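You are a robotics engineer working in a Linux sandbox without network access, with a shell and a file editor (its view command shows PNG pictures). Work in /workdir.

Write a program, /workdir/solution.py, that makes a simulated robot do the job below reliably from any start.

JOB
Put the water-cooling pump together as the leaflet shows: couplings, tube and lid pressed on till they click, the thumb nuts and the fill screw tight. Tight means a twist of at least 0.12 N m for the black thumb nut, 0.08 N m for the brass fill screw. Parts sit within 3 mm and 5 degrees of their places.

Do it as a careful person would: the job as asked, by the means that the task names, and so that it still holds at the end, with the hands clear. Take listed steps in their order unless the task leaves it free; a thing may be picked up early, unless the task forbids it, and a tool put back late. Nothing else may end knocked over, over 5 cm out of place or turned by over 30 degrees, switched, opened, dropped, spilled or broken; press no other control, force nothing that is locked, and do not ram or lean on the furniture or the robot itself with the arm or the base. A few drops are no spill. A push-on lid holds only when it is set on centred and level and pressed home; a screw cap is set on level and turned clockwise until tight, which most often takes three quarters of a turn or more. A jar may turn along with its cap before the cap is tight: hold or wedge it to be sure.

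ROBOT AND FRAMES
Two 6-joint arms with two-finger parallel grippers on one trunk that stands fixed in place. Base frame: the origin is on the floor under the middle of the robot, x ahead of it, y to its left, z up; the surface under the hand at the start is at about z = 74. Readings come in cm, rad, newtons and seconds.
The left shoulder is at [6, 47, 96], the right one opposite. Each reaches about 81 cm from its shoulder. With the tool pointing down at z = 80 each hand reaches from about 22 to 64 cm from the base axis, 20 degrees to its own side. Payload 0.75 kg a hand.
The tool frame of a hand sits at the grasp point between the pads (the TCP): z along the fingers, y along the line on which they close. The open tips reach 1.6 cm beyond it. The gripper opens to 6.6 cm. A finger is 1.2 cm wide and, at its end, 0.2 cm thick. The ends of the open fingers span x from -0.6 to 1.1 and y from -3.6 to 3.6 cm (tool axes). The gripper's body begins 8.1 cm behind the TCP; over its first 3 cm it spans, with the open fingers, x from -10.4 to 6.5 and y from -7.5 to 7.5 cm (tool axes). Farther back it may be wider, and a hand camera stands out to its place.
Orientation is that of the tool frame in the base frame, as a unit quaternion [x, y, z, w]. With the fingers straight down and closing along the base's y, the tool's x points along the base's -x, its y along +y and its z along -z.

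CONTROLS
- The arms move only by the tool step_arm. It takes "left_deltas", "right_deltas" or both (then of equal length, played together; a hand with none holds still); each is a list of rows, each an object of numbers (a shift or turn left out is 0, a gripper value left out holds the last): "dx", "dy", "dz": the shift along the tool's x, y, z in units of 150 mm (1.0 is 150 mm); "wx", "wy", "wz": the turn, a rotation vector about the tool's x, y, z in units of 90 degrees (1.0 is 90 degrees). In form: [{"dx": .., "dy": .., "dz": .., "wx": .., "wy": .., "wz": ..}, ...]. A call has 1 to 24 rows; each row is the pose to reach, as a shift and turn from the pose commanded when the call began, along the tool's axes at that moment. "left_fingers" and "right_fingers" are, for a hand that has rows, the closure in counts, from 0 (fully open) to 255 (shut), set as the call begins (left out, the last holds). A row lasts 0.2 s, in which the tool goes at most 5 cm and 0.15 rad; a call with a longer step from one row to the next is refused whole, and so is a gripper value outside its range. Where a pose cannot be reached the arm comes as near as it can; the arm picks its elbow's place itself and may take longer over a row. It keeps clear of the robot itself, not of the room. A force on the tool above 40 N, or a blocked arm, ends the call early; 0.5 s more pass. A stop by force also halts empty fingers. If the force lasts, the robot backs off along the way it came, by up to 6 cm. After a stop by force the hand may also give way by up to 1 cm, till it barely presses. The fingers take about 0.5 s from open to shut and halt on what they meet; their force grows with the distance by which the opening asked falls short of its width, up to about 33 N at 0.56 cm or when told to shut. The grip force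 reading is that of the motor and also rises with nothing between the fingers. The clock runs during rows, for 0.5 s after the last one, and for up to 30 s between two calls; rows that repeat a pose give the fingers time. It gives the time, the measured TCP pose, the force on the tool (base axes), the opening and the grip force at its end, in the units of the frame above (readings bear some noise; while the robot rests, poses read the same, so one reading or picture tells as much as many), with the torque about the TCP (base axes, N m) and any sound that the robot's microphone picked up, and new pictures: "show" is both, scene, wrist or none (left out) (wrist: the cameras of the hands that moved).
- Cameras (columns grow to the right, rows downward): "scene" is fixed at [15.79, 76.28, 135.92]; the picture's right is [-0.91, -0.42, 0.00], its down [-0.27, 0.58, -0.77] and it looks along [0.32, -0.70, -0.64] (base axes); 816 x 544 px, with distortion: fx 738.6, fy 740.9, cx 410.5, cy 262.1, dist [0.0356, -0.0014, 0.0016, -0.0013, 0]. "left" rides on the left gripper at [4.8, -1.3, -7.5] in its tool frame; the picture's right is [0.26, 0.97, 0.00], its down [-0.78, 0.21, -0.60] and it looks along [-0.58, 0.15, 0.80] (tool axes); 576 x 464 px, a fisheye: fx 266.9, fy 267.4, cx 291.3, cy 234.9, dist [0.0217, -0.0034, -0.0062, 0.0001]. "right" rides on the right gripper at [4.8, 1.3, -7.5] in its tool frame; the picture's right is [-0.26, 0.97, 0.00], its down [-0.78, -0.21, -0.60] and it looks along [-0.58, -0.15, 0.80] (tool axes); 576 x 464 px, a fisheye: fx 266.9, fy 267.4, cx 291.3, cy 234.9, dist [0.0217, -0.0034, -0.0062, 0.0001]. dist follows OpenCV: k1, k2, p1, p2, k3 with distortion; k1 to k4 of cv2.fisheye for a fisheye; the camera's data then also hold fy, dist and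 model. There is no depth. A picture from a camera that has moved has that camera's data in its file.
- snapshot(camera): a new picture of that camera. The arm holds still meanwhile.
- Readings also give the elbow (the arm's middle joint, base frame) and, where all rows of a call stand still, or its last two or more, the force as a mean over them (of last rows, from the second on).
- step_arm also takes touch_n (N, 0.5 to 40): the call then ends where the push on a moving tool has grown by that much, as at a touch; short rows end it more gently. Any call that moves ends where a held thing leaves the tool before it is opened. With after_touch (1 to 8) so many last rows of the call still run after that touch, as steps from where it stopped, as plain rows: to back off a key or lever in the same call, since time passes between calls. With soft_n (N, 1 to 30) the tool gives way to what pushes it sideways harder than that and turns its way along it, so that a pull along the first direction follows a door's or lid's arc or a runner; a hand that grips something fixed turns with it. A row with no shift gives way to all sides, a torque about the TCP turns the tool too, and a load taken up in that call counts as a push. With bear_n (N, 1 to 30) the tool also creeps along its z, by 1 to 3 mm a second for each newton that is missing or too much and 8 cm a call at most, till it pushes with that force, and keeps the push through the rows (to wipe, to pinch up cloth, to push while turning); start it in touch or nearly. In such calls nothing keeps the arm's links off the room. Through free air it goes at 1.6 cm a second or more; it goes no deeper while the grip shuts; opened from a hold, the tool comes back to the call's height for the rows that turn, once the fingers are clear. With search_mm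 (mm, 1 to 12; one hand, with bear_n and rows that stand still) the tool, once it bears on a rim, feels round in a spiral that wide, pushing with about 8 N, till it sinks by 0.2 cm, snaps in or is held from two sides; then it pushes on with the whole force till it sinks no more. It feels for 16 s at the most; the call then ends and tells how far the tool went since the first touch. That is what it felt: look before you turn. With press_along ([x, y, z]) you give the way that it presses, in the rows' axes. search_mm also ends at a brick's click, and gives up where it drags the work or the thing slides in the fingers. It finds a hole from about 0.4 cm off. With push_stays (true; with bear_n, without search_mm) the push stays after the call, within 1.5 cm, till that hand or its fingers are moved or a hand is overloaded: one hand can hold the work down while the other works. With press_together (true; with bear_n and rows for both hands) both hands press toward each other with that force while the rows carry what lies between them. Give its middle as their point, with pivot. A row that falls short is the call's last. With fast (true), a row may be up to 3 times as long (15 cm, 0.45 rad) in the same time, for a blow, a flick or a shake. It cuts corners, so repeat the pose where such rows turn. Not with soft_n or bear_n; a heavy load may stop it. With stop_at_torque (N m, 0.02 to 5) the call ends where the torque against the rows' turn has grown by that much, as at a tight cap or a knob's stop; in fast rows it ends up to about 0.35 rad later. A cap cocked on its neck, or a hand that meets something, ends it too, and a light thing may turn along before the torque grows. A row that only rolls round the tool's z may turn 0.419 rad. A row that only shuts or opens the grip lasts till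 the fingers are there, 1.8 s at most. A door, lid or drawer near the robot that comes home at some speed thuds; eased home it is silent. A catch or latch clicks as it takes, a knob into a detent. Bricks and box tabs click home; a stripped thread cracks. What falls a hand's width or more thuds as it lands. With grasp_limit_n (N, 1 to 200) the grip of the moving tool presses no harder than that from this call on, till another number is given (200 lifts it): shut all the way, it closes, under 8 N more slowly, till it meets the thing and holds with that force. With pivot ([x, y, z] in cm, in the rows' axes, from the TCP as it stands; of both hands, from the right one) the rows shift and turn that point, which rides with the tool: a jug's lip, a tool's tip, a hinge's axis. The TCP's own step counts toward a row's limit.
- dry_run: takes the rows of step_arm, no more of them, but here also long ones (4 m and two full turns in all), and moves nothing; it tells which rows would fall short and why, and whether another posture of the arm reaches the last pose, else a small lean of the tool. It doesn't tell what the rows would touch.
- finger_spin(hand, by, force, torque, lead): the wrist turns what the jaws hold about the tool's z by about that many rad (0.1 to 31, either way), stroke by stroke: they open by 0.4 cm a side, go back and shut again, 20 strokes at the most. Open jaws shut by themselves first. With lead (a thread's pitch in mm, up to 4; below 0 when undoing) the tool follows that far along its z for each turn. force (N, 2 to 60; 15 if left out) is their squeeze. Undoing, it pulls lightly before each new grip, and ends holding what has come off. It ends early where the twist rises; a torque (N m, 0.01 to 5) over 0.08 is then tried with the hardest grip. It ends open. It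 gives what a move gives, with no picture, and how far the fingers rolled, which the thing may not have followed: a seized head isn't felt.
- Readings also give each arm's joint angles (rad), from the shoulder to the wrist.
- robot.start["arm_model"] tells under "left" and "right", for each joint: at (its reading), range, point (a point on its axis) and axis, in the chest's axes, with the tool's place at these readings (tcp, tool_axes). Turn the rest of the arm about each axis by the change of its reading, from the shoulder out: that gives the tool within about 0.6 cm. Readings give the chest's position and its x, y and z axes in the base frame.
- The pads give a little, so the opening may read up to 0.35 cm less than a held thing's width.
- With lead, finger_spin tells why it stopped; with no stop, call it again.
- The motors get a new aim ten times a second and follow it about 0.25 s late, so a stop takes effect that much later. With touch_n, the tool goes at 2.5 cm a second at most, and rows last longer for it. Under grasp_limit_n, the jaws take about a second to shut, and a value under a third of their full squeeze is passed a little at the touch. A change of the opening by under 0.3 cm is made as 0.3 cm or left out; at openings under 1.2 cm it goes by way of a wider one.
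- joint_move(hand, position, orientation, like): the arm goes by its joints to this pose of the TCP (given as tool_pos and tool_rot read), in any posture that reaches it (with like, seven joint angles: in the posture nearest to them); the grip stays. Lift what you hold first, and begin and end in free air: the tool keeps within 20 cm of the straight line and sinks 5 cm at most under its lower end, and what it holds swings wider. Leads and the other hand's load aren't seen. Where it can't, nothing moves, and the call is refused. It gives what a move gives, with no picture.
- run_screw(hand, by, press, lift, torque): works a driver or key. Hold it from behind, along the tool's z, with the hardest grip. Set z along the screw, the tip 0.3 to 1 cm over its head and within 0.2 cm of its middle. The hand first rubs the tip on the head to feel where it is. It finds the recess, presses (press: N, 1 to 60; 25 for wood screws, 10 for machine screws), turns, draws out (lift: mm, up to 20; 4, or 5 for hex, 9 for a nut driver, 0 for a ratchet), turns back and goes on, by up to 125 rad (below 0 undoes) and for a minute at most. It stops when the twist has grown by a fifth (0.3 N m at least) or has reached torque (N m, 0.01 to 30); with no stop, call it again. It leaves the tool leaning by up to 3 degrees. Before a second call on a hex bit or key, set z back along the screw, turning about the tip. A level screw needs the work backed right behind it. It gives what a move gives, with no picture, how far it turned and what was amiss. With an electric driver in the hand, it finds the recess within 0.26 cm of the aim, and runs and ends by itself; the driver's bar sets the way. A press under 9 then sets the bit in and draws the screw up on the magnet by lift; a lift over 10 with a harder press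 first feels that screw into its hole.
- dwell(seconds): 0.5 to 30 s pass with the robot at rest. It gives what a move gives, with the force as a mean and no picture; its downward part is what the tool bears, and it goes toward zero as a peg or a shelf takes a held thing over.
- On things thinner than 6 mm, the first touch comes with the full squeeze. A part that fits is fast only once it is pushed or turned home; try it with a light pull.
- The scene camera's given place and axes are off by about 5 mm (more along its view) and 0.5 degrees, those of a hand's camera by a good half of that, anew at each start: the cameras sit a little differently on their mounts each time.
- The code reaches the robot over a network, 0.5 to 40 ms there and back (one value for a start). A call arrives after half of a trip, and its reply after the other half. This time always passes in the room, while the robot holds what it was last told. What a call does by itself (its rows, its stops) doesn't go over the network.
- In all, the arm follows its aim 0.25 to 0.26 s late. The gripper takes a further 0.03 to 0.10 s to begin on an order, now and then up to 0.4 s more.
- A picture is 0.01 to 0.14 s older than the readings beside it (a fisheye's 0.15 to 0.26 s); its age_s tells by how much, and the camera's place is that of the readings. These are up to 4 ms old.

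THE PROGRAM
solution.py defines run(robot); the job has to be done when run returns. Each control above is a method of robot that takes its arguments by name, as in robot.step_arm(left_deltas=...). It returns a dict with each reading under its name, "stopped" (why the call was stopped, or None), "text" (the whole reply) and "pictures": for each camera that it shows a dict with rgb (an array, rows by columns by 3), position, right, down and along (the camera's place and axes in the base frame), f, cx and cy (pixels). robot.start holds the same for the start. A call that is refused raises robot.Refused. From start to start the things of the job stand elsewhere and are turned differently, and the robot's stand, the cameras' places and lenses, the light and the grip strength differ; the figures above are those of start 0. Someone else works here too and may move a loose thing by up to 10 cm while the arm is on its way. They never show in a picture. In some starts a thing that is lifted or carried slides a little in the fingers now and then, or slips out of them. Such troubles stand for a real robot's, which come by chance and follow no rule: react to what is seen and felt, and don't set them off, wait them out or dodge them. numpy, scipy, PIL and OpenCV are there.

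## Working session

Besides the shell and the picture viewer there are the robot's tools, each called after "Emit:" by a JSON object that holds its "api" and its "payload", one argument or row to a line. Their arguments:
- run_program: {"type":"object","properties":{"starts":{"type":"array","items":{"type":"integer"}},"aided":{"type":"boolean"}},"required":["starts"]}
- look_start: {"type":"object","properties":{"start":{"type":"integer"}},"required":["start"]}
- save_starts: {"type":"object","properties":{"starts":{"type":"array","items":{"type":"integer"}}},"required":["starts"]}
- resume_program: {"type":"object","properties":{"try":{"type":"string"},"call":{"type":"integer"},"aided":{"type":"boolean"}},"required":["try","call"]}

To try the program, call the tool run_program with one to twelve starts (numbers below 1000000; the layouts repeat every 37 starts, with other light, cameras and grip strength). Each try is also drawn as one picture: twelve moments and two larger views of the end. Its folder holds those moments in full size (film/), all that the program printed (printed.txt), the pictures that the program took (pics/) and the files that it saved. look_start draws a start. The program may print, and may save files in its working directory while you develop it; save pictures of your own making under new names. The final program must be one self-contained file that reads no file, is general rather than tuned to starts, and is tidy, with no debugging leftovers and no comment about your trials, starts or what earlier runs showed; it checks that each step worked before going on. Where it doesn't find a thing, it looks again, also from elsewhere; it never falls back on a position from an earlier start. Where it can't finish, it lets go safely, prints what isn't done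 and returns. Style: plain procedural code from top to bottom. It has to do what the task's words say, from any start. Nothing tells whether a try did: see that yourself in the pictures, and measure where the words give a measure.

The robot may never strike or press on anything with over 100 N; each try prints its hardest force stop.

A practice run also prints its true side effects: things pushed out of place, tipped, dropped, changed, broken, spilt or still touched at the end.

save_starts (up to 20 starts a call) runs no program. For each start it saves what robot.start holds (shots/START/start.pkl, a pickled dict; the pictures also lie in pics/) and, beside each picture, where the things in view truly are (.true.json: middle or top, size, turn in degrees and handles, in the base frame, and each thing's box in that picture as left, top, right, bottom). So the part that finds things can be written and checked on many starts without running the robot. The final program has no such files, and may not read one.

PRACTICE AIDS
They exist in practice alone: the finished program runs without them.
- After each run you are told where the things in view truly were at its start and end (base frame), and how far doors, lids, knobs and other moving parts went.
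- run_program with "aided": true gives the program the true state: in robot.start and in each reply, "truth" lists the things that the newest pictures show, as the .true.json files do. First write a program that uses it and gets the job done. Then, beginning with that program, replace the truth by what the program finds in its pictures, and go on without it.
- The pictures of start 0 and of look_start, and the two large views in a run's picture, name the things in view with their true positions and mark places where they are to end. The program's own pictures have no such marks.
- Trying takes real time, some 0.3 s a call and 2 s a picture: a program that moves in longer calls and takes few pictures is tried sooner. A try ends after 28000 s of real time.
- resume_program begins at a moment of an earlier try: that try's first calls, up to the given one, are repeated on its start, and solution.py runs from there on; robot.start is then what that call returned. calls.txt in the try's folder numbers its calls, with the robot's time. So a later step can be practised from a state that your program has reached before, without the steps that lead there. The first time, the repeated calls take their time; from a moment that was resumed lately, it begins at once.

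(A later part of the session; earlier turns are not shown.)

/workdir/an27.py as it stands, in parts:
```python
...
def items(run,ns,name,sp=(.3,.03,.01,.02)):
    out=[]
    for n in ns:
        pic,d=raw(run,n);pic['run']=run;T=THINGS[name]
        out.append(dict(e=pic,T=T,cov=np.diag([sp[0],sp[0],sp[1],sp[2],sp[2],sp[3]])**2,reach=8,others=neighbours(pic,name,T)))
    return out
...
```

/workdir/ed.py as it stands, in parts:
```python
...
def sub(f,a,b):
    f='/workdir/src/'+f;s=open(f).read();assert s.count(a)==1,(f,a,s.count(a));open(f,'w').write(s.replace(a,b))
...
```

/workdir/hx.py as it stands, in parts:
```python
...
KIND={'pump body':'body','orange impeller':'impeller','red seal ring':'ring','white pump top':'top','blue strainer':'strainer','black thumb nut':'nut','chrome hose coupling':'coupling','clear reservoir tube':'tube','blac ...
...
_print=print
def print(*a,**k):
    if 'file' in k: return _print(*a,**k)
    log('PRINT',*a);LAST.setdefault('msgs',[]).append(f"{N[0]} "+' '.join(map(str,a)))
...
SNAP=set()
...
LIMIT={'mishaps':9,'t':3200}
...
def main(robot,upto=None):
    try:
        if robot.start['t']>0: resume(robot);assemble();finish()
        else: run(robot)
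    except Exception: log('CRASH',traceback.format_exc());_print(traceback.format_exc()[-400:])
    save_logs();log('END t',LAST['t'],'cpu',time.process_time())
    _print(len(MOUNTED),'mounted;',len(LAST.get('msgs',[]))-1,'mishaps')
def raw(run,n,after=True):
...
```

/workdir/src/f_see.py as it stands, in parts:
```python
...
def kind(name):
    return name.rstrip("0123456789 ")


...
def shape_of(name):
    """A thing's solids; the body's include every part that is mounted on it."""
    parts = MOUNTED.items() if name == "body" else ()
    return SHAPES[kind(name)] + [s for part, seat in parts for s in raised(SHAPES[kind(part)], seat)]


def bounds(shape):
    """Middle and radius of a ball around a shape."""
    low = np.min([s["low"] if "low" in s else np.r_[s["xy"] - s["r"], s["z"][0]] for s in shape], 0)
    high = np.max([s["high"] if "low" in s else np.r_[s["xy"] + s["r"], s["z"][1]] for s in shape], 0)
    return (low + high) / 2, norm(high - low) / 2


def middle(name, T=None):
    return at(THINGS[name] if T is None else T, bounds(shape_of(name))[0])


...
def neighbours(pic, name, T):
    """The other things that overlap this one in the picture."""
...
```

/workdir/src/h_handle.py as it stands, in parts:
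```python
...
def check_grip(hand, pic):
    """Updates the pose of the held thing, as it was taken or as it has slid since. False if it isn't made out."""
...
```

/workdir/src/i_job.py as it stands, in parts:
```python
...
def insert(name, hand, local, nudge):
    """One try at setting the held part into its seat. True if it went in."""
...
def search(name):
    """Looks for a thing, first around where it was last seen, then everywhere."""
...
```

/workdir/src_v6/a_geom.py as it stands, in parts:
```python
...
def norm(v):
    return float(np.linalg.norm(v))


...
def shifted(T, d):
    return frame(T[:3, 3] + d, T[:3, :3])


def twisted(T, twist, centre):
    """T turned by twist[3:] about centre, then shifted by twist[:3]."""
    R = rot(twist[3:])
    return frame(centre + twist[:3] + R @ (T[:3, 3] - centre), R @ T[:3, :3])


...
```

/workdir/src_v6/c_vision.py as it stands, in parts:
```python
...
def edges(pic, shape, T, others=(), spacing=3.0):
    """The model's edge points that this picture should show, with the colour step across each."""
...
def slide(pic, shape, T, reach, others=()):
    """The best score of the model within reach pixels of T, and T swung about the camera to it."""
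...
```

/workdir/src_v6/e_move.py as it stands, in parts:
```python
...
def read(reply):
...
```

Emit:
{"api": "run_program", "payload": {
  "starts": [13,15,18,19],
  "aided": true
}}

```text
start 13: the program ran to its end; ended at 2086 s after 1381 calls; force stops 0; side effects: none; picture: runs/048_start13/film.png
truly, at the start (base frame, cm): pump body middle [48.3, 13.3, 77.4], turned 73.0 degrees; orange impeller middle [62.4, 14.4, 75.1], turned 41.0 degrees; red seal ring middle [31.9, 35.0, 75.5], turned -111.0 degrees; white pump top middle [49.9, 41.3, 75.6], turned -3.0 degrees; blue strainer middle [29.5, 6.8, 76.8], turned 148.0 degrees; black thumb nut middle [65.9, 6.9, 74.7], turned -27.0 degrees; black thumb nut middle [37.1, 9.6, 74.7], turned -117.0 degrees; black thumb nut middle [57.1, -18.3, 74.7], turned 172.0 degrees; black thumb nut middle [27.4, -2.9, 74.7], turned 150.0 degrees; chrome hose coupling middle [32.2, 16.9, 74.9], turned 151.0 degrees; chrome hose coupling middle [54.6, -4.9, 74.9], turned 100.0 degrees; clear reservoir tube middle [42.8, 30.6, 76.3], turned -152.0 degrees; black reservoir lid middle [34.5, -6.5, 75.0], turned -110.0 degrees; brass fill screw middle [59.1, 1.2, 75.0], turned 178.0 degrees; fitting holder middle [41.6, -8.0, 74.7], turned -90.0 degrees; seal holder middle [31.9, 35.0, 74.9], turned -111.0 degrees
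truly, at the end (base frame, cm): pump body middle [41.4, 21.1, 77.4], turned 61.0 degrees; white pump top middle [41.5, 21.1, 79.6], turned 61.0 degrees; blue strainer middle [40.6, 19.4, 83.0], turned -95.0 degrees; black thumb nut middle [40.2, 14.8, 80.9], turned 48.0 degrees; black thumb nut middle [42.7, 27.3, 80.9], turned 39.0 degrees; black thumb nut middle [36.8, 16.6, 80.9], turned -62.0 degrees; black thumb nut middle [46.0, 25.5, 80.9], turned 116.0 degrees; chrome hose coupling middle [44.2, 23.0, 81.1], turned 101.0 degrees; chrome hose coupling middle [41.6, 24.4, 81.2], turned -76.0 degrees; clear reservoir tube middle [40.6, 19.5, 84.7], turned 12.0 degrees; black reservoir lid middle [40.6, 19.5, 89.5], turned -86.0 degrees; brass fill screw middle [40.6, 19.5, 90.8], turned 64.0 degrees; seal holder middle [31.9, 35.0, 74.9], turned -111.0 degrees; key switch middle [39.7, -44.1, 75.5], turned -90.0 degrees; key switch middle [39.7, -40.5, 75.5], turned -90.0 degrees; key switch middle [39.7, -36.9, 75.5], turned -90.0 degrees
13 mounted; 0 mishaps

start 15: the program ran to its end; ended at 2272 s after 1478 calls; force stops 0; side effects: none; picture: runs/048_start15/film.png
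truly, at the start (base frame, cm): pump body middle [49.3, -2.4, 77.4], turned 53.0 degrees; orange impeller middle [35.1, 29.6, 75.1], turned -27.0 degrees; red seal ring middle [40.9, 14.0, 75.5], turned -50.0 degrees; white pump top middle [58.4, 20.4, 75.6], turned -97.0 degrees; blue strainer middle [37.5, -13.3, 76.8], turned 73.0 degrees; black thumb nut middle [64.3, -28.7, 74.7], turned 153.0 degrees; black thumb nut middle [59.6, -35.2, 74.7], turned 51.0 degrees; black thumb nut middle [53.0, -19.3, 74.7], turned -146.0 degrees; black thumb nut middle [52.6, -37.1, 74.7], turned 75.0 degrees; chrome hose coupling middle [40.8, -26.2, 74.9], turned 133.0 degrees; chrome hose coupling middle [58.0, -30.5, 74.9], turned -77.0 degrees; clear reservoir tube middle [60.1, -19.7, 76.3], turned 28.0 degrees; black reservoir lid middle [42.3, -42.7, 75.0], turned -109.0 degrees; brass fill screw middle [43.9, -15.4, 75.0], turned -87.0 degrees; seal holder middle [40.9, 14.0, 74.9], turned -50.0 degrees; fitting holder middle [46.6, -28.0, 74.7], turned -90.0 degrees
truly, at the end (base frame, cm): pump body middle [33.8, -10.3, 77.4], turned 91.0 degrees; white pump top middle [33.8, -10.2, 79.6], turned 91.0 degrees; blue strainer middle [33.8, -12.0, 83.0], turned 168.0 degrees; black thumb nut middle [32.0, -16.4, 80.9], turned -21.0 degrees; black thumb nut middle [35.6, -4.1, 80.9], turned -120.0 degrees; black thumb nut middle [31.8, -4.2, 80.9], turned 42.0 degrees; black thumb nut middle [35.8, -16.3, 80.9], turned -84.0 degrees; chrome hose coupling middle [35.3, -7.2, 81.2], turned 105.0 degrees; chrome hose coupling middle [32.3, -7.2, 81.1], turned 124.0 degrees; clear reservoir tube middle [33.9, -12.0, 84.7], turned 162.0 degrees; black reservoir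 lid middle [33.9, -12.0, 89.5], turned -72.0 degrees; brass fill screw middle [33.9, -12.0, 90.8], turned 166.0 degrees; key switch middle [48.5, -56.9, 75.5], turned -90.0 degrees; fitting holder middle [46.6, -28.0, 74.7], turned -90.0 degrees; switch holder middle [46.6, -60.5, 74.6], turned -90.0 degrees; seal holder middle [40.9, 14.0, 74.9], turned -50.0 degrees
13 mounted; 2 mishaps

start 18: the program ran to its end; ended at 2022 s after 1292 calls; force stops 0; side effects: none; picture: runs/048_start18/film.png
truly, at the start (base frame, cm): pump body middle [42.7, -19.7, 77.4], turned -94.0 degrees; orange impeller middle [23.2, 4.2, 75.1], turned 28.0 degrees; red seal ring middle [22.5, 23.4, 75.5], turned -94.0 degrees; white pump top middle [36.7, 17.5, 75.6], turned 101.0 degrees; blue strainer middle [35.1, -12.2, 76.8], turned -54.0 degrees; black thumb nut middle [19.8, -36.5, 74.7], turned -116.0 degrees; black thumb nut middle [26.2, -9.2, 74.7], turned 127.0 degrees; black thumb nut middle [25.7, -35.8, 74.7], turned -73.0 degrees; black thumb nut middle [24.0, -22.1, 74.7], turned -122.0 degrees; chrome hose coupling middle [22.8, -28.0, 74.9], turned -132.0 degrees; chrome hose coupling middle [27.4, -40.7, 74.9], turned -122.0 degrees; clear reservoir tube middle [49.4, 4.6, 76.3], turned 159.0 degrees; black reservoir lid middle [36.4, 3.7, 75.0], turned 151.0 degrees; brass fill screw middle [52.4, -19.0, 75.0], turned 69.0 degrees; fitting holder middle [31.6, -28.0, 74.7], turned -90.0 degrees; seal holder middle [22.5, 23.4, 74.9], turned -94.0 degrees
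truly, at the end (base frame, cm): pump body middle [29.9, -7.7, 77.4], turned -53.0 degrees; white pump top middle [29.9, -7.7, 79.6], turned -53.0 degrees; blue strainer middle [28.8, -6.2, 83.0], turned -143.0 degrees; black thumb nut middle [27.7, -1.6, 80.9], turned 91.0 degrees; black thumb nut middle [32.0, -13.7, 80.9], turned 104.0 degrees; black thumb nut middle [24.7, -3.9, 80.9], turned 132.0 degrees; black thumb nut middle [35.1, -11.4, 80.9], turned 96.0 degrees; chrome hose coupling middle [32.9, -9.2, 81.2], turned 175.0 degrees; chrome hose coupling middle [30.5, -11.0, 81.2], turned 115.0 degrees; clear reservoir tube middle [28.8, -6.3, 84.7], turned -134.0 degrees; black reservoir lid middle [28.8, -6.3, 89.5], turned 64.0 degrees; brass fill screw middle [28.8, -6.3, 90.8], turned -40.0 degrees; key switch middle [29.7, -56.9, 75.5], turned -90.0 degrees; key switch middle [33.5, -56.9, 75.5], turned -90.0 degrees; fitting holder middle [31.6, -28.0, 74.7], turned -90.0 degrees; key switch middle [29.7, -60.5, 75.5], turned -90.0 degrees
13 mounted; 0 mishaps

start 19: the program ran to its end; ended at 1832 s after 1200 calls; force stops 0; side effects: none; picture: runs/048_start19/film.png
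truly, at the start (base frame, cm): pump body middle [38.9, -2.8, 77.4], turned -115.0 degrees; orange impeller middle [55.5, -15.6, 75.1], turned -179.0 degrees; red seal ring middle [38.8, 14.0, 75.5], turned -95.0 degrees; white pump top middle [60.2, 13.8, 75.6], turned -7.0 degrees; blue strainer middle [48.9, -2.1, 76.8], turned 177.0 degrees; black thumb nut middle [27.5, 6.3, 74.7], turned 164.0 degrees; black thumb nut middle [29.0, -37.3, 74.7], turned -135.0 degrees; black thumb nut middle [28.9, -9.6, 74.7], turned 166.0 degrees; black thumb nut middle [48.4, -35.1, 74.7], turned 107.0 degrees; chrome hose coupling middle [51.6, -28.8, 74.9], turned -104.0 degrees; chrome hose coupling middle [29.8, -42.5, 74.9], turned 66.0 degrees; clear reservoir tube middle [62.3, -24.1, 76.3], turned -121.0 degrees; black reservoir lid middle [56.2, -5.7, 75.0], turned 168.0 degrees; brass fill screw middle [56.9, -33.3, 75.0], turned 55.0 degrees; seal holder middle [38.8, 14.0, 74.9], turned -95.0 degrees; fitting holder middle [41.6, -28.0, 74.7], turned -90.0 degrees
truly, at the end (base frame, cm): pump body middle [31.9, -5.0, 77.4], turned -67.0 degrees; white pump top middle [31.9, -4.9, 79.6], turned -67.0 degrees; blue strainer middle [31.2, -3.3, 83.0], turned 153.0 degrees; black thumb nut middle [36.1, -9.8, 80.9], turned -77.0 degrees; black thumb nut middle [27.8, -0.1, 80.9], turned 87.0 degrees; black thumb nut middle [32.6, -11.3, 80.9], turned 47.0 degrees; black thumb nut middle [31.3, 1.4, 80.9], turned -16.0 degrees; chrome hose coupling middle [34.5, -7.1, 81.1], turned -32.0 degrees; chrome hose coupling middle [31.7, -8.3, 81.1], turned -49.0 degrees; clear reservoir tube middle [31.2, -3.3, 84.7], turned 13.0 degrees; black reservoir lid middle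 [31.2, -3.3, 89.5], turned 0.0 degrees; brass fill screw middle [31.2, -3.3, 90.8], turned -54.0 degrees; key switch middle [39.7, -56.9, 75.5], turned -90.0 degrees; key switch middle [39.7, -60.5, 75.5], turned -90.0 degrees; key switch middle [43.5, -56.9, 75.5], turned -90.0 degrees; fitting holder middle [41.6, -28.0, 74.7], turned -90.0 degrees
13 mounted; 0 mishaps
```

```bash
cd /workdir; ls runs/048_start13 | head -20; for s in 13 15 18 19; do echo "== $s"; grep -E "PRINT|mount (left|right)|clicked|  >|END" runs/048_start$s/log.txt | cut -c1-170; done; cat runs/048_start13/printed.txt | tail -5
```

```text
calls.txt
ck
film
film.png
log.txt
logs.pkl
pics
printed.txt
raw
solution.py
== 13
  44 mount left 1.0 [ 0.26 -0.03 -0.65 -0.07  0.   -0.08]
  44 mount right 1.0 [ 0.4  -0.05  0.    0.04 -0.04 -0.07]
 994   > ['heard: snap']
 996 clicked coupling 1 [ 0.01 -0.05  0.05] True TRUE [-0.02 -0.08 -0.02] tilt 2 yaw -137 ERR [ 0.04  0.   -0.07] left
1087   > ['heard: snap']
1089 clicked coupling 2 [ 0.02 -0.05  0.01] True TRUE [ 0.01 -0.09 -0.02] tilt 0 yaw 40 ERR [ 0.04  0.   -0.03] left
1167   > ['heard: snap']
1169 clicked tube [-0.01  0.08  0.09] True TRUE [-0.   -0.08 -0.03] tilt 0 yaw -50 ERR [ 0.16 -0.04 -0.12] left
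1227   > ['heard: snap']
1229 clicked lid [ 0.05 -0.05  0.08] True TRUE [-0.   -0.08  0.  ] tilt 0 yaw -148 ERR [ 0.05  0.04 -0.08] left
1381 PRINT The pump is assembled.
1381 END t 2085.8 cpu 69.07
== 15
  44 mount left 1.0 [-0.14 -0.09 -0.24  0.22 -0.07 -0.39]
  44 mount right 1.0 [-0.22  0.02  0.81 -0.07 -0.29  0.17]
 282 PRINT ring: the ring is not in the fingers as it should be
1020   > ['heard: snap']
1022 clicked coupling 1 [ 0.05 -0.02  0.13] True TRUE [ 0.03  0.05 -0.02] tilt 1 yaw 33 ERR [ 0.05  0.06 -0.15] right
1125   > ['heard: snap']
1127 clicked coupling 2 [ 0.07 -0.02  0.14] True TRUE [-0.02  0.05 -0.02] tilt 3 yaw 14 ERR [ 0.12 -0.04 -0.16] right
1169 PRINT strainer: the strainer is not where it was
1331   > ['heard: snap']
1333 clicked tube [ 0.1  -0.01  0.16] True TRUE [ 0.    0.03 -0.03] tilt 0 yaw 71 ERR [-0.11  0.02 -0.19] right
1368   > ['heard: snap']
1370 clicked lid [-0.01 -0.09  0.13] True TRUE [0.   0.03 0.  ] tilt 0 yaw -163 ERR [-0.07 -0.1  -0.13] right
1478 PRINT The pump is assembled.
1478 END t 2272.4 cpu 80.3
== 18
  44 mount left 1.0 [ 0.04  0.19 -0.09 -0.15 -0.04 -0.01]
  44 mount right 1.0 [-0.42  0.15  0.42 -0.06 -0.24  0.05]
 911   > ['heard: snap']
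 913 clicked coupling 1 [-0.02  0.03  0.03] True TRUE [ 0.06 -0.1  -0.02] tilt 0 yaw 229 ERR [-0.15 -0.01 -0.05] right
1009   > ['heard: snap']
1011 clicked coupling 2 [ 0.05 -0.15  0.17] True TRUE [ 0.07 -0.04 -0.02] tilt 1 yaw 168 ERR [ 0.08  0.08 -0.19] right
1118   > ['heard: snap']
1120 clicked tube [ 0.04 -0.   -0.05] True TRUE [ 0.08 -0.02 -0.03] tilt 0 yaw -81 ERR [ 0.04 -0.02  0.02] right
1177   > ['heard: snap']
1179 clicked lid [-0.02 -0.09  0.08] True TRUE [ 0.08 -0.02  0.  ] tilt 0 yaw 117 ERR [-0.01 -0.12 -0.08] right
1292 PRINT The pump is assembled.
1292 END t 2022.4 cpu 65.13
== 19
  44 mount left 1.0 [-0.1   0.21  0.31 -0.14  0.13  0.13]
  44 mount right 1.0 [ 0.34 -0.12 -0.51 -0.2   0.23  0.14]
 807   > ['heard: snap']
 809 clicked coupling 1 [-0.03  0.08  0.05] True TRUE [-0.11  0.15 -0.02] tilt 1 yaw 35 ERR [ 0.1   0.   -0.07] right
 884   > ['heard: snap']
 886 clicked coupling 2 [-0.01 -0.03  0.08] True TRUE [-0.1   0.08 -0.02] tilt 1 yaw 18 ERR [ 0.15 -0.02 -0.1 ] right
1017   > ['heard: snap']
1019 clicked tube [ 0.04 -0.02  0.2 ] True TRUE [-0.1   0.02 -0.03] tilt 0 yaw 80 ERR [-0.12  0.06 -0.23] right
1073   > ['heard: snap']
1075 clicked lid [0.03 0.05 0.19] True TRUE [-0.1   0.02  0.  ] tilt 0 yaw 67 ERR [-0.06  0.11 -0.19] right
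1200 PRINT The pump is assembled.
1200 END t 1832.4 cpu 71.86
13 mounted; 0 mishaps
```

View /workdir/runs/048_start15/film.png

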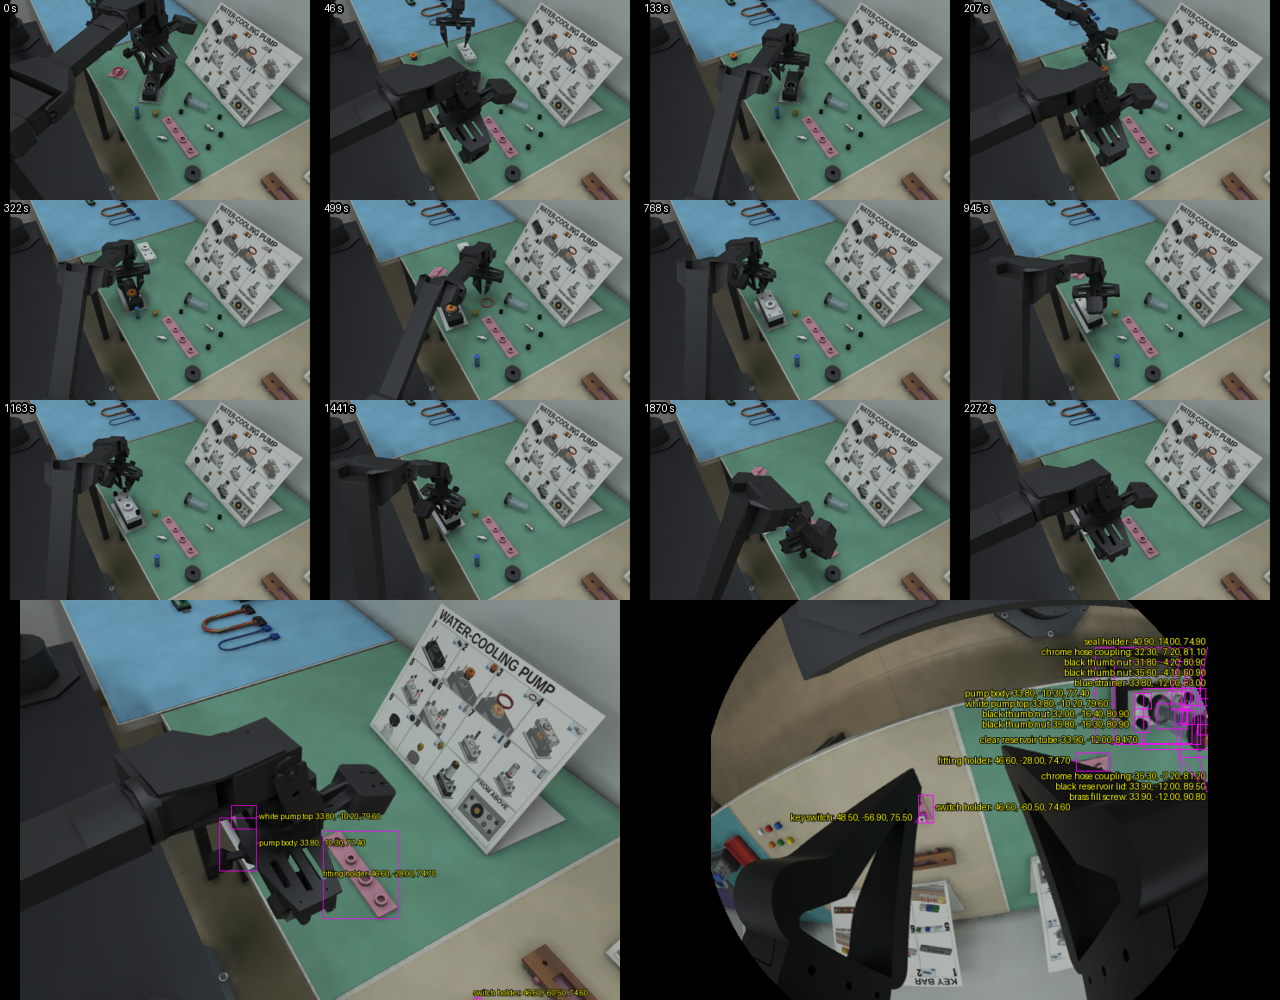

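```bash
cd /workdir; grep -vE " pump 0\.| stroke |  push|lined| grip " runs/048_start15/log.txt | awk '$1>44 && $1<420' | cut -c1-190 | grep -v " seen " | head -70; grep -vE " pump 0\.| stroke |  push|lined| grip " runs/048_start15/log.txt | awk '$1>1160 && $1<1215' | cut -c1-190
```

```text
  45 pump right 0 [37. -2. 74.] [] 8.92
  48 check body 0.92 697 [ 0.06 -0.01  0.03  0.   -0.   -0.  ]
  53 took body 5.58 5.55
  55 slid [ 1.4  -1.21 -0.34 -0.01 -0.01 -0.04] [10.6  7.5 -7.5]
  62 check body 0.91 696 [ 1.25  0.83  0.02  0.    0.   -0.23]
  63 relay impeller left [34.97 29.65 76.7 ] 0 0 [51. 10. 74.]
  68 check impeller 0.99 109 [ 0.09  0.   -0.03 -0.   -0.   -0.  ]
  75 took impeller 3.31 3.4
  82 down impeller [ 0.26 -0.16  0.12  0.   -0.01  0.  ]
  89 check impeller 0.99 109 [ 0.01  0.02  0.04 -0.   -0.    0.05]
  90 relay impeller left [51.28  9.85 76.8 ] 20 0 [53.  2. 74.]
  92 check impeller 1.0 148 [ 0.09 -0.02  0.04 -0.   -0.   -0.  ]
  98 took impeller 3.28 3.4
 105 down impeller [ 0.17 -0.07  0.1  -0.   -0.    0.  ]
 114 check impeller 1.0 149 [ 0.05 -0.03  0.07 -0.   -0.   -0.01]
 115 relay impeller right [53.02  1.68 76.79] 35 0 [ 35. -20.  74.]
 121 check impeller 0.97 184 [ 0.05 -0.11  0.02  0.   -0.    0.  ]
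 127 took impeller 3.31 3.4
 135 down impeller [ 0.15  0.25  0.07  0.01 -0.   -0.  ]
 142 check impeller 0.99 184 [ 0.08  0.04  0.06  0.   -0.   -0.  ]
 143 bring impeller right [ 35.44 -19.48  77.41]
 147 check impeller 0.97 119 [-0.04 -0.07 -0.03  0.   -0.   -0.06]
 152 took impeller 3.31 3.4
 165 sunk impeller [-0.05 -0.01  0.13] TRUE [-0.12  0.03  0.12] tilt 0 yaw -75 ERR [-0.08 -0.03 -0.02] right
 168 released impeller [-0.  0.  0.] TRUE [-0.01 -0.05  0.02] tilt 0 yaw -75 ERR [-0.    0.05  0.02] right
 173 left impeller [ 0.01 -0.14 -0.02] 0.93 0.94 [-0.03 -0.    1.  ] TRUE [-0.01 -0.05  0.02] tilt 0 yaw -75 ERR [-0.03 -0.09  0.04] right
 173 ===== ring t 328.2 cpu 35.73
 174 pump right 0 [ 37.   -10.    74.06] ['strainer'] 9.21
 175 relay strainer right [ 37.92 -12.79  79.45] 0 0 [ 35. -34.  74.]
 178 check strainer 0.87 100 [ 0.06 -0.04  0.05 -0.    0.   -0.02]
 184 took strainer 1.36 1.5
 191 down strainer [ 0.05  0.12  0.11  0.01  0.   -0.  ]
 198 check strainer 0.88 85 [ 0.14  0.08  0.02  0.   -0.    0.  ]
 199 pump right 0 [ 37.   -10.    74.06] [] 8.41
 203 check body 0.91 693 [ 0.03  0.09 -0.02  0.01  0.    0.  ]
 208 took body 5.58 5.55
 210 slid [-0.56  0.07 -0.76 -0.01  0.01  0.01] [ -0.2   1.5 -11.3]
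 217 check body 0.93 684 [ 0.05  0.45  0.01  0.01  0.   -0.  ]
 218 relay ring left [39.84 16.4  77.01] 0 0 [47.  4. 74.]
 223 check ring 1.0 252 [ 0.03 -0.    0.03 -0.   -0.    0.  ]
 229 took ring 0.31 0.45
 237 down ring [ 0.09 -0.07  0.15 -0.    0.   -0.01]
 244 check ring 1.0 208 [ 0.13 -0.04  0.03 -0.   -0.    0.  ]
 245 relay ring right [49.03  2.28 75.87] 20 0 [ 51. -12.  74.]
 250 check ring 0.99 267 [-0.07  0.01  0.05  0.    0.   -0.04]
 256 took ring 0.27 0.35
 263 down ring [-0.04 -0.05  0.1   0.    0.   -0.01]
 271 check ring 0.98 268 [ 0.17  0.14  0.05 -0.    0.   -0.05]
 272 bring ring right [ 49.75 -10.11  75.73]
 276 check ring 1.0 266 [ 0.   -0.05  0.03 -0.   -0.    0.  ]
 281 took ring 0.0 0.45
 282 PRINT ring: the ring is not in the fingers as it should be
 285 ===== ring t 511.6 cpu 39.64
 296 bring ring right [ 52.54 -13.79  75.68]
 299 check ring 1.0 242 [-0.04 -0.    0.03  0.   -0.    0.01]
 305 took ring 0.39 0.35
 327 released ring [-0.  0. -0.] TRUE [-0.02  0.08 -0.05] tilt 0 yaw -157 ERR [-0.05 -0.07 -0.05] right
 331 hangs ring [0.02 0.05 0.06] 0.96 [0.01 0.01 1.  ] TRUE [-0.02  0.08 -0.05] tilt 0 yaw -157 ERR [-0.05 -0.01 -0.11] right
 331 left ring [0.04 0.05 0.06] 0.94 0.95 [0.01 0.01 1.  ] TRUE [-0.02  0.08 -0.05] tilt 0 yaw -157 ERR [-0.06 -0.   -0.11] right
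 331 ===== top t 580.2 cpu 42.06
 332 relay top left [58.19 20.93 76.1 ] 0 0 [47.  4. 74.]
 337 check top 0.88 318 [ 0.02  0.01  0.15 -0.   -0.   -0.  ]
 342 took top 5.54 5.55
 350 down top [ 0.17  0.05  0.15 -0.   -0.01 -0.  ]
 356 check top 0.89 319 [ 0.01 -0.07  0.09  0.   -0.   -0.  ]
 357 bring top left [47.15  3.8  76.25]
 360 check top 0.91 422 [ 0.01  0.08  0.02  0.    0.   -0.  ]
 365 took top 5.58 5.6
 367 rival 0.74 0.74 [-0.04  0.01 -0.02 -0.   -0.   -0.  ]
 372 rival 0.75 0.76 [-0.05  0.01 -0.02 -0.   -0.   -0.  ]
1162 down strainer [ 0.07  0.09  0.02  0.   -0.   -0.  ]
1169 check strainer 0.27 42 [-0.66  0.08  0.    0.   -0.    0.  ]
1169 PRINT strainer: the strainer is not where it was
1171 ===== strainer t 1823.0 cpu 67.59
1179 seen strainer 0.78 [ 37.61 -25.75  74.81] [0.85 0.53 0.  ]
1179 seen strainer 0.58 [ 38.2  -25.38  74.8 ] [-0.85 -0.53 -0.  ]
1179 seen strainer 0.35 [ 41.85 -22.97  74.8 ] [-0.83 -0.56 -0.  ]
1180 relay strainer right [ 39.74 -24.42  75.48] -34 0 [ 37. -26.  74.]
1183 check strainer 0.64 167 [-0.07 -0.05  0.09 -0.01  0.02  0.01]
1189 took strainer 1.52 1.5
1191 rival 0.61 0.59 [ 0.   -0.16 -0.19  0.   -0.   -0.03]
1195 rival 0.64 0.62 [ 0.01 -0.11 -0.    0.   -0.01 -0.01]
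1197 down strainer [ 0.27  0.17  0.04  0.01 -0.   -0.01]
1203 check strainer 0.7 196 [-0.09 -0.07  0.14 -0.   -0.   -0.01]
1204 bring strainer right [ 37.45 -25.74  79.59]
1208 check strainer 0.89 97 [-0.05  0.   -0.02  0.    0.    0.  ]
1213 took strainer 1.36 1.5
```

```bash
cd /workdir; cat > su.py <<'EOF'
import sys,re,glob
for d in sorted(glob.glob(f'runs/{sys.argv[1]}_start*')):
    L=open(d+'/log.txt').read().split('\n');print('==',d,[l for l in L if ' END ' in l])
    S={}
    for l in L:
        m=re.match(r'\s*(\d+) stroke (nut \d|screw) \[.*?\] (\S+) (\S+) (\d) (\S+)(?: TRUE \[(.*?)\] tilt (\d+) yaw (-?\d+))?',l)
        if m: S.setdefault(m[2],[]).append(m)
        if 'PRINT' in l or 'CRASH' in l or ('  >' in l and 'snap' not in l): print('  ',l[:200])
    if len(sys.argv)>2:
        for n,ms in S.items():
            print('  ',n,len(ms),'turns',ms[-1][3],' '.join(f"{m[4]}/{m[5]}@{m[9]}" for m in ms[-6:]),'z',ms[-1][7] and ms[-1][7].split()[-1])
    print('   tilts',[re.search(r'tilt (\d+)',l)[1] for l in L if ' clicked ' in l and 'tilt' in l],'relays',sum(' relay ' in l for l in L),'sinks',sum(' sunk ' in l for l in L),'nudges',sum(' squeezed ' in l for l in L))
EOF
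python3 su.py 048 1
```

```text
== runs/048_start13 ['1381 END t 2085.8 cpu 69.07']
   1381 PRINT The pump is assembled.
   nut 1 13 turns 6.54 0.54/1@-22 0.32/2@-22 0.54/2@-23 0.53/2@-23 0.53/2@-23 0.55/2@-23 z -0.04
   nut 2 12 turns 6.37 0.21/1@-10 0.2/2@-13 0.53/2@-14 0.53/2@-14 0.54/2@-14 0.34/3@-14 z -0.04
   nut 3 20 turns 7.01 0.54/1@58 0.16/2@55 0.53/2@55 0.28/3@55 0.53/3@55 0.31/4@55 z -0.04
   nut 4 13 turns 6.53 0.54/1@-123 0.34/2@-122 0.54/2@-123 0.43/3@-123 0.54/3@-123 0.53/3@-124 z -0.04
   screw 10 turns 4.95 1.65/0@43 0.54/0@11 0.23/1@0 0.03/2@2 0.09/3@4 0.13/4@3 z 0.04
   tilts ['2', '0', '0', '0'] relays 10 sinks 15 nudges 0
== runs/048_start15 ['1478 END t 2272.4 cpu 80.3']
    282 PRINT ring: the ring is not in the fingers as it should be
   1169 PRINT strainer: the strainer is not where it was
   1478 PRINT The pump is assembled.
   nut 1 11 turns 6.22 3.77/0@-34 0.34/1@-38 0.23/2@-47 0.12/3@-50 0.54/3@-50 0.15/4@-50 z -0.04
   nut 2 13 turns 6.48 0.54/1@-173 0.47/2@-174 0.54/2@-174 0.22/3@-175 0.54/3@-175 0.53/3@-174 z -0.04
   nut 3 12 turns 6.31 0.05/1@-208 0.17/2@-210 0.54/2@-211 0.16/3@-211 0.53/3@-211 0.54/3@-211 z -0.04
   nut 4 11 turns 6.27 3.74/0@-92 0.46/1@-102 0.23/2@-110 0.17/3@-112 0.53/3@-112 0.31/4@-112 z -0.04
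   screw 9 turns 4.91 5.65/0@-171 1.66/0@-266 0.41/1@76 0.17/2@71 0.04/3@77 0.16/4@75 z 0.04
   tilts ['1', '3', '0', '0'] relays 14 sinks 14 nudges 0
== runs/048_start18 ['1292 END t 2022.4 cpu 65.13']
   1292 PRINT The pump is assembled.
   nut 1 12 turns 6.39 0.28/1@157 0.24/2@150 0.53/2@149 0.44/3@149 0.55/3@148 0.45/4@149 z -0.04
   nut 2 11 turns 6.31 3.44/1@194 0.21/2@187 0.53/2@185 0.37/3@186 0.54/3@184 0.54/3@184 z -0.04
   nut 3 12 turns 6.39 0.4/1@165 0.26/2@158 0.53/2@157 0.17/3@157 0.54/3@157 0.54/3@157 z -0.04
   nut 4 12 turns 6.36 0.32/1@151 0.1/2@146 0.23/3@145 0.53/3@145 0.53/3@144 0.54/3@145 z -0.04
   screw 9 turns 4.87 5.65/0@139 1.84/0@34 0.42/1@10 0.05/2@10 0.05/3@10 0.03/4@13 z 0.04
   tilts ['0', '1', '0', '0'] relays 10 sinks 15 nudges 0
== runs/048_start19 ['1200 END t 1832.4 cpu 71.86']
   1200 PRINT The pump is assembled.
   nut 1 11 turns 6.24 4.44/0@6 0.25/1@3 0.25/2@-7 0.15/3@-11 0.53/3@-11 0.35/4@-12 z -0.04
   nut 2 11 turns 6.33 3.61/1@163 0.32/2@154 0.53/2@154 0.17/3@154 0.55/3@153 0.55/3@153 z -0.04
   nut 3 13 turns 6.4 0.08/1@118 0.25/2@115 0.53/2@114 0.09/3@114 0.54/3@114 0.53/3@114 z -0.04
   nut 4 13 turns 6.44 0.28/1@54 0.53/1@51 0.53/2@52 0.55/2@52 0.25/3@52 0.09/4@51 z -0.04
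   screw 9 turns 4.91 5.64/0@153 1.87/0@45 0.41/1@21 0.25/2@8 0.05/3@7 0.04/4@13 z 0.04
   tilts ['1', '1', '0', '0'] relays 5 sinks 15 nudges 0
```

```bash
cd /workdir; awk '$1>1126 && $1<1172' runs/048_start15/log.txt | cut -c1-190; cat vw.py; sed -n '1160,1170p' runs/048_start15/calls.txt | cut -c1-200
```

```text
1127 clicked coupling 2 [ 0.07 -0.02  0.14] True TRUE [-0.02  0.05 -0.02] tilt 3 yaw 14 ERR [ 0.12 -0.04 -0.16] right
1130 released coupling 2 [-0.  0. -0.] TRUE [-0.02  0.05 -0.02] tilt 3 yaw 14 ERR [ 0.05  0.01 -0.02] right
1131 ===== strainer t 1762.2 cpu 66.07
1132 bring strainer right [ 35.34 -33.72  79.47]
1138 check strainer 0.88 90 [-0.1  -0.05  0.02 -0.    0.    0.  ]
1142 took strainer 1.36 1.5
1144 grip strainer 0.92 [ 0.11  0.05 -0.12 -0.01 -0.    0.  ] 1.36
1148 grip strainer 0.86 [ 0.1   0.04 -0.1  -0.01 -0.    0.  ] 1.36
1148 pump 0.8 380 [ 0.1   0.03 -0.01  0.   -0.   -0.  ]
1152 grip strainer 0.86 [ 0.11  0.04 -0.11 -0.01 -0.    0.  ] 1.36
1152 pump 0.8 415 [ 0.01 -0.01  0.02 -0.   -0.    0.  ]
1152 lined strainer [ 0.2  -0.16  1.52] TRUE [ 0.1  -0.07  1.4 ] tilt 0 yaw 16 ERR [-0.11 -0.08 -0.11] right
1155 rival 0.75 0.98 [-2.78  0.01 -0.91  0.   -0.57  0.  ]
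1155 grip strainer 0.98 [-2.7   0.01 -0.94  0.   -0.57  0.  ] 1.36
1160 grip strainer 1.0 [-2.66  0.01 -0.93  0.   -0.56  0.01] 1.36
1162 down strainer [ 0.07  0.09  0.02  0.   -0.   -0.  ]
1169 check strainer 0.27 42 [-0.66  0.08  0.    0.   -0.    0.  ]
1169 PRINT strainer: the strainer is not where it was
1171 ===== strainer t 1823.0 cpu 67.59
# vw.py RUN n[:name[:crop]] ...  -> v/a.png
from hx import *
import hx
hx.note=lambda *a:None
ims=[];run=sys.argv[1]
for a in sys.argv[2:]:
    if '_start' in a: run=a;continue
    a=a.split(':');pic,d=raw(run,int(a[0]));names=[a[1]] if len(a)>1 and a[1] else list(d.get('names',[]))
    names=[n for n in names if n in THINGS];crop=int(a[2]) if len(a)>2 else (260 if names else 0)
    z=480/crop if crop else 480/576
    im=draw(pic,[(shape_of(n),THINGS[n]) for n in names],z=z)
    if crop: im=cv2.getRectSubPix(im,(480,400),tuple(map(float,np.clip(project(pic,middle(names[0])) if names else np.array([288,130.]),[0,crop*.41],576)*z)))
    else: im=cv2.copyMakeBorder(im,0,400-im.shape[0],0,480-im.shape[1],0)
    cv2.putText(im,f"{run[4:]} {d['n']} {' '.join(names)}",(5,15),0,.5,(0,255,255),1);ims.append(im)
n=min(len(ims),3)
while len(ims)%n: ims.append(ims[0]*0)
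cv2.imwrite('v/a.png',np.vstack([np.hstack(ims[i:i+n]) for i in range(0,len(ims),n)]))
1160 1808.2 s snapshot
1161 1809.8 s step_arm
1162 1811.3 s step_arm
1163 1812.0 s step_arm
1164 1813.5 s step_arm
1165 1815.2 s step_arm
1166 1816.6 s step_arm
1167 1817.7 s step_arm
1168 1819.0 s step_arm
1169 1819.5 s snapshot
1170 1821.1 s step_arm
```

```bash
cd /workdir; python3 vw.py 048_start15 1152:strainer:300 1155:strainer:300 1160:strainer:300 1169:strainer:300
```

```text
(no output)
```

View /workdir/v/a.png

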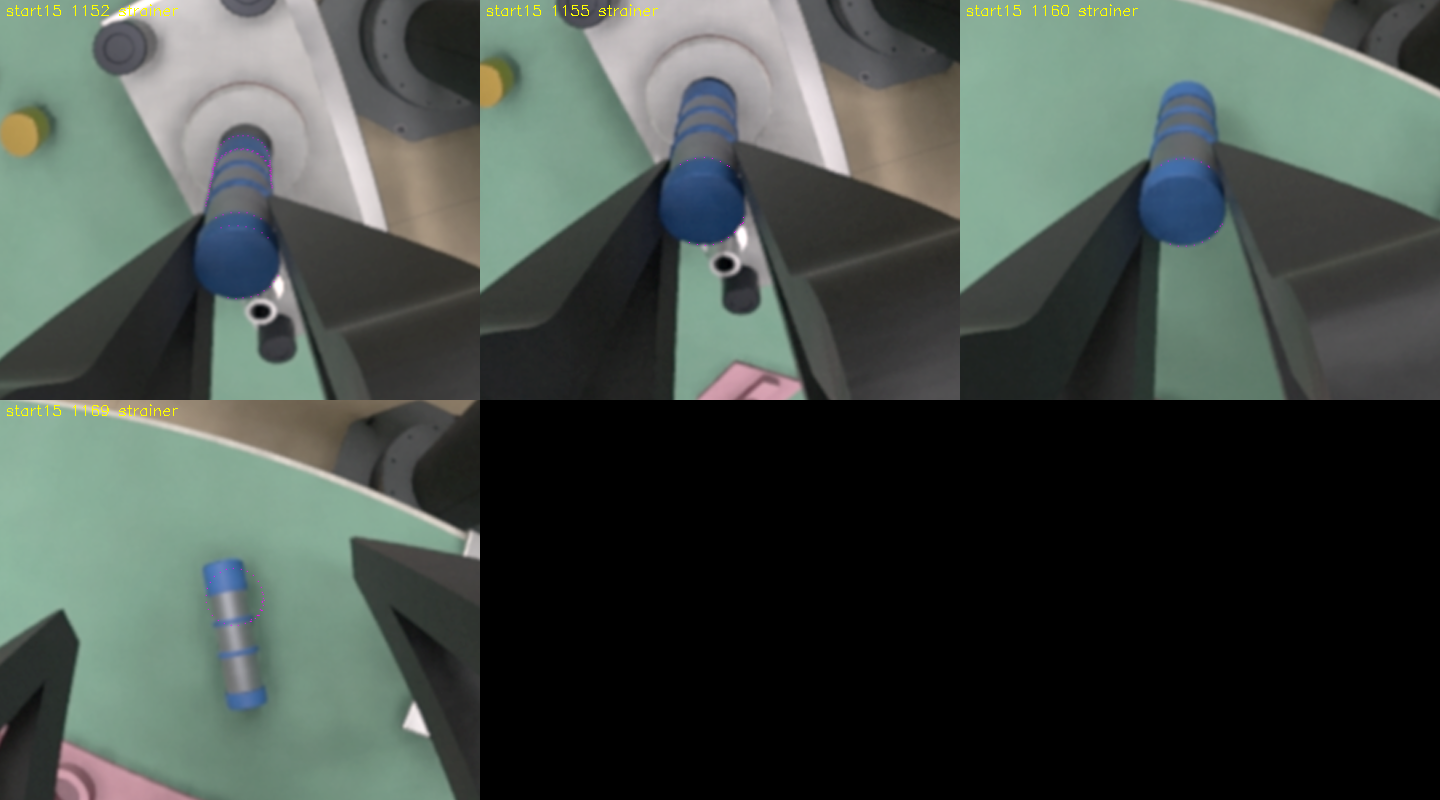

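```bash
cd /workdir; grep -h " rival " runs/04[4-8]_start*/log.txt | awk '{d=$4-$3; if (d>0.12) print}' | cut -c1-120 | head -30; cat > t11.py <<'EOF'
from hx import *
import hx
def test(run,n):
    pic,d=raw(run,n,False);hand=d['hand'];arm=ARM[hand];T=d['tool'];name=arm['held'];taken=T@arm['taken']
    turn, pad = np.kron(np.eye(2), T[:3, :3]), at(T, [0.35, 0, 1.1])
    shape, near = shape_of(name), neighbours(pic, name, taken)
    firm=(0.15, 0.04, 0.06, 0.008, 0.015, 0.02)
    def fitted(start, anchor, spread): return fit(pic, shape, start, (anchor, pad, turn @ np.diag(spread) ** 2 @ turn.T), near, (8, 4, 2))[:3]
    def P(tag,f): hx._print(tag,round(f[1],2),f[2],gap(arm['taken'],inv(T)@f[0]))
    P('firm',fitted(THINGS[name],taken,firm))
    for drop in np.arange(0,bounds(shape)[1],.6):
        S=shifted(taken,-drop*Z);P(f'drop {drop:.1f}',fitted(slide(pic,shape,S,24,near)[1],S,(0.6,.04,.6,firm[3],firm[4],firm[5])))
    for a in SWINGS:
        S=twisted(taken,np.r_[0,0,0,a*T[:3,1]],pad);P(f'swing {a}',fitted(slide(pic,shape,S,24,near)[1],S,(0.6,.04,.6,firm[3],.3,firm[5])))
    t=[t for t in d['truth'] if KIND.get(t['name'])==kind(name)];hx._print(t and (t[0]['tilt'],t[0]['foot_top_z']),taken[:3,3])
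test(sys.argv[1],int(sys.argv[2]))
EOF
python3 t11.py 048_start15 1155; python3 t11.py 048_start15 1160
```

```text
 161 rival 0.57 0.7 [-0.16  0.07  0.3  -0.    0.02  0.  ]
 165 rival 0.52 0.65 [-0.18  0.09  0.33 -0.    0.02  0.  ]
 305 rival 0.13 0.83 [ 0.33 -0.01 -5.11  0.    0.93 -0.  ]
 382 rival 0.3 0.56 [-0.01 -0.01  2.49  0.   -0.02  0.  ]
1155 rival 0.75 0.98 [-2.78  0.01 -0.91  0.   -0.57  0.  ]
1349 rival 0.39 0.91 [-0.02  0.01  0.87 -0.    0.   -0.  ]
 649 rival 0.72 0.87 [ 0.18  0.03 -0.27 -0.    0.   -0.  ]
1045 rival 0.73 0.88 [-0.01 -0.09 -0.51  0.02 -0.02  0.  ]
1097 rival 0.61 0.74 [ 0.13 -0.01 -0.13  0.01 -0.01 -0.  ]
firm 0.75 109 [ 0.01  0.02 -0.06 -0.01 -0.   -0.  ]
drop 0.0 0.78 108 [ 0.03  0.03 -0.13 -0.01 -0.01 -0.  ]
drop 0.6 0.79 105 [ 0.03  0.03 -0.13 -0.01 -0.01 -0.  ]
drop 1.2 0.61 87 [ 0.18  0.12  1.15 -0.01 -0.    0.  ]
drop 1.8 0.61 87 [ 0.18  0.12  1.15 -0.01 -0.    0.  ]
drop 2.4 0.64 59 [ 0.2   0.12  2.29 -0.01 -0.    0.  ]
swing 0.25 0.6 115 [ 0.37  0.11 -0.74 -0.02  0.11  0.01]
swing -0.25 0.46 56 [-1.42 -0.06 -0.16  0.01 -0.27  0.01]
swing 0.55 0.2 144 [ 1.67  0.09 -0.27 -0.01  0.66  0.02]
swing -0.55 0.98 20 [-2.78  0.01 -0.91  0.   -0.57  0.  ]
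swing 0.9 0.21 143 [ 2.72  0.22 -1.05 -0.02  0.65  0.02]
swing -0.9 0.36 47 [-4.06 -0.09 -1.86  0.01 -0.88  0.01]
(0, [81.5, 87.1]) [ 34.23 -11.85  81.55]
firm 1.0 19 [ 0.03 -0.    0.01  0.    0.01  0.  ]
drop 0.0 1.0 18 [ 0.02  0.01 -0.02  0.    0.    0.  ]
drop 0.6 1.0 19 [0.04 0.   0.   0.   0.01 0.  ]
drop 1.2 0.99 20 [0.04 0.   0.01 0.   0.01 0.  ]
drop 1.8 0.99 20 [ 0.04  0.01  0.02  0.    0.01 -0.  ]
drop 2.4 0.99 19 [ 0.    0.03  0.   -0.    0.   -0.  ]
swing 0.25 0.5 56 [ 1.41 -0.18  0.71  0.01  0.3   0.04]
swing -0.25 0.8 24 [ 0.03  0.   -0.05  0.   -0.    0.  ]
swing 0.55 0.91 106 [ 2.85  0.03  0.73 -0.01  0.56 -0.  ]
swing -0.55 0.56 44 [-0.56  0.   -0.44 -0.   -0.13 -0.  ]
swing 0.9 0.46 110 [ 3.32  0.06 -0.44 -0.01  0.9   0.01]
swing -0.9 0.21 91 [-1.58  0.01 -1.2   0.01 -0.68  0.01]
(33, [76.1, 81.9]) [ 37.01 -25.85  75.95]
```

```bash
cd /workdir; cat > e_tmp.py <<'EOF'
from ed import *
sub('h_handle.py','''    def fitted(start, anchor, spread):
        return fit(pic, shape, start, (anchor, pad, turn @ np.diag(spread) ** 2 @ turn.T), near, (8, 4, 2))[:2]
''','''    expected = max(10, 0.6 * len(edges(pic, shape, taken, near)["local"]))

    def fitted(start, anchor, spread):
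        U, worth, count, _ = fit(pic, shape, start, (anchor, pad, turn @ np.diag(spread) ** 2 @ turn.T), near, (8, 4, 2))
        return U, worth * min(1.0, np.sqrt(count / expected))
''')
sub('h_handle.py','''(0.15, 0.04, 0.06, 0.008, 0.015, 0.02)

    expected''','''(0.15, 0.04, 0.06, 0.008, 0.015, 0.02)
    expected''')
EOF
python3 e_tmp.py; grep -l "rival 0.13 0.83\|rival 0.3 0.56\|rival 0.39 0.91" runs/04*/log.txt
cat > t12.py <<'EOF'
from hx import *
import hx
hx.note=lambda *a:hx._print(*[round(float(x),2) if isinstance(x,(float,np.floating)) else x for x in a])
for a in sys.argv[1:]:
    run,n=a.split(':');pic,d=raw(run,int(n),False);hand=d['hand'];ARM[hand].update(girth=d['w'],plan={'grip':d['taken']});hx.tool=lambda h:d['tool'];hx._print(a,check_grip(hand,pic))
    t=[t for t in d['truth'] if KIND.get(t['name'])==kind(d['held'])];t=min(t,key=lambda t:norm(np.array(t['centre'])-middle(d['held']))) if t else None;hx._print('   ',t and (t['tilt'],t['centre']),middle(d['held']))
EOF
python3 t12.py 048_start15:1155 $(grep -H "rival 0.13 0.83\|rival 0.3 0.56\|rival 0.39 0.91\|rival 0.73 0.88" runs/04*/log.txt | sed -E 's/runs\/(.*)\/log.txt: *([0-9]+) .*/\1:\2/')
```

```text
runs/046_start20/log.txt
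runs/047_start16/log.txt
runs/048_start15/log.txt
rival 0.75 0.79 [ 0.03  0.03 -0.13 -0.01 -0.01 -0.  ]
grip strainer 0.75 [ 0.01  0.02 -0.06 -0.01 -0.   -0.  ] 1.36
048_start15:1155 True
    (0, [33.9, -12.0, 84.3]) [ 34.19 -11.87  84.38]
rival 0.13 0.83 [ 0.33 -0.01 -5.11  0.    0.93 -0.  ]
grip tube 0.83 [ 0.33 -0.01 -5.11  0.    0.93 -0.  ] 4.51
046_start20:305 True
    (54, [24.7, 4.9, 81.1]) [25.18  5.1  81.16]
rival 0.3 0.56 [-0.01 -0.01  2.49  0.   -0.02  0.  ]
grip tube 0.56 [-0.01 -0.01  2.49  0.   -0.02  0.  ] 4.52
047_start16:382 True
    (2, [27.3, 5.4, 78.6]) [27.03  5.49 78.68]
rival 0.39 0.91 [-0.02  0.01  0.87 -0.    0.   -0.  ]
grip lid 0.91 [-0.02  0.01  0.87 -0.    0.   -0.  ] 4.76
048_start15:1349 True
    (1, [42.4, -42.6, 77.2]) [ 42.96 -42.39  77.25]
rival 0.73 0.88 [-0.01 -0.09 -0.51  0.02 -0.02  0.  ]
grip strainer 0.88 [-0.01 -0.09 -0.51  0.02 -0.02  0.  ] 1.38
048_start18:1045 True
    (1, [29.1, -6.2, 84.7]) [29.17 -6.1  84.73]
```

```bash
cd /workdir; cat > solution.py <<'EOF'
import sys; sys.path.insert(0,'/workdir')
import hx
def run(robot):
    hx.SNAP.update(('clicked','squeezed'))
    hx.LIMIT.update(mishaps=12,t=3600)
    hx.main(robot)
EOF
```

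```text
(no output)
```

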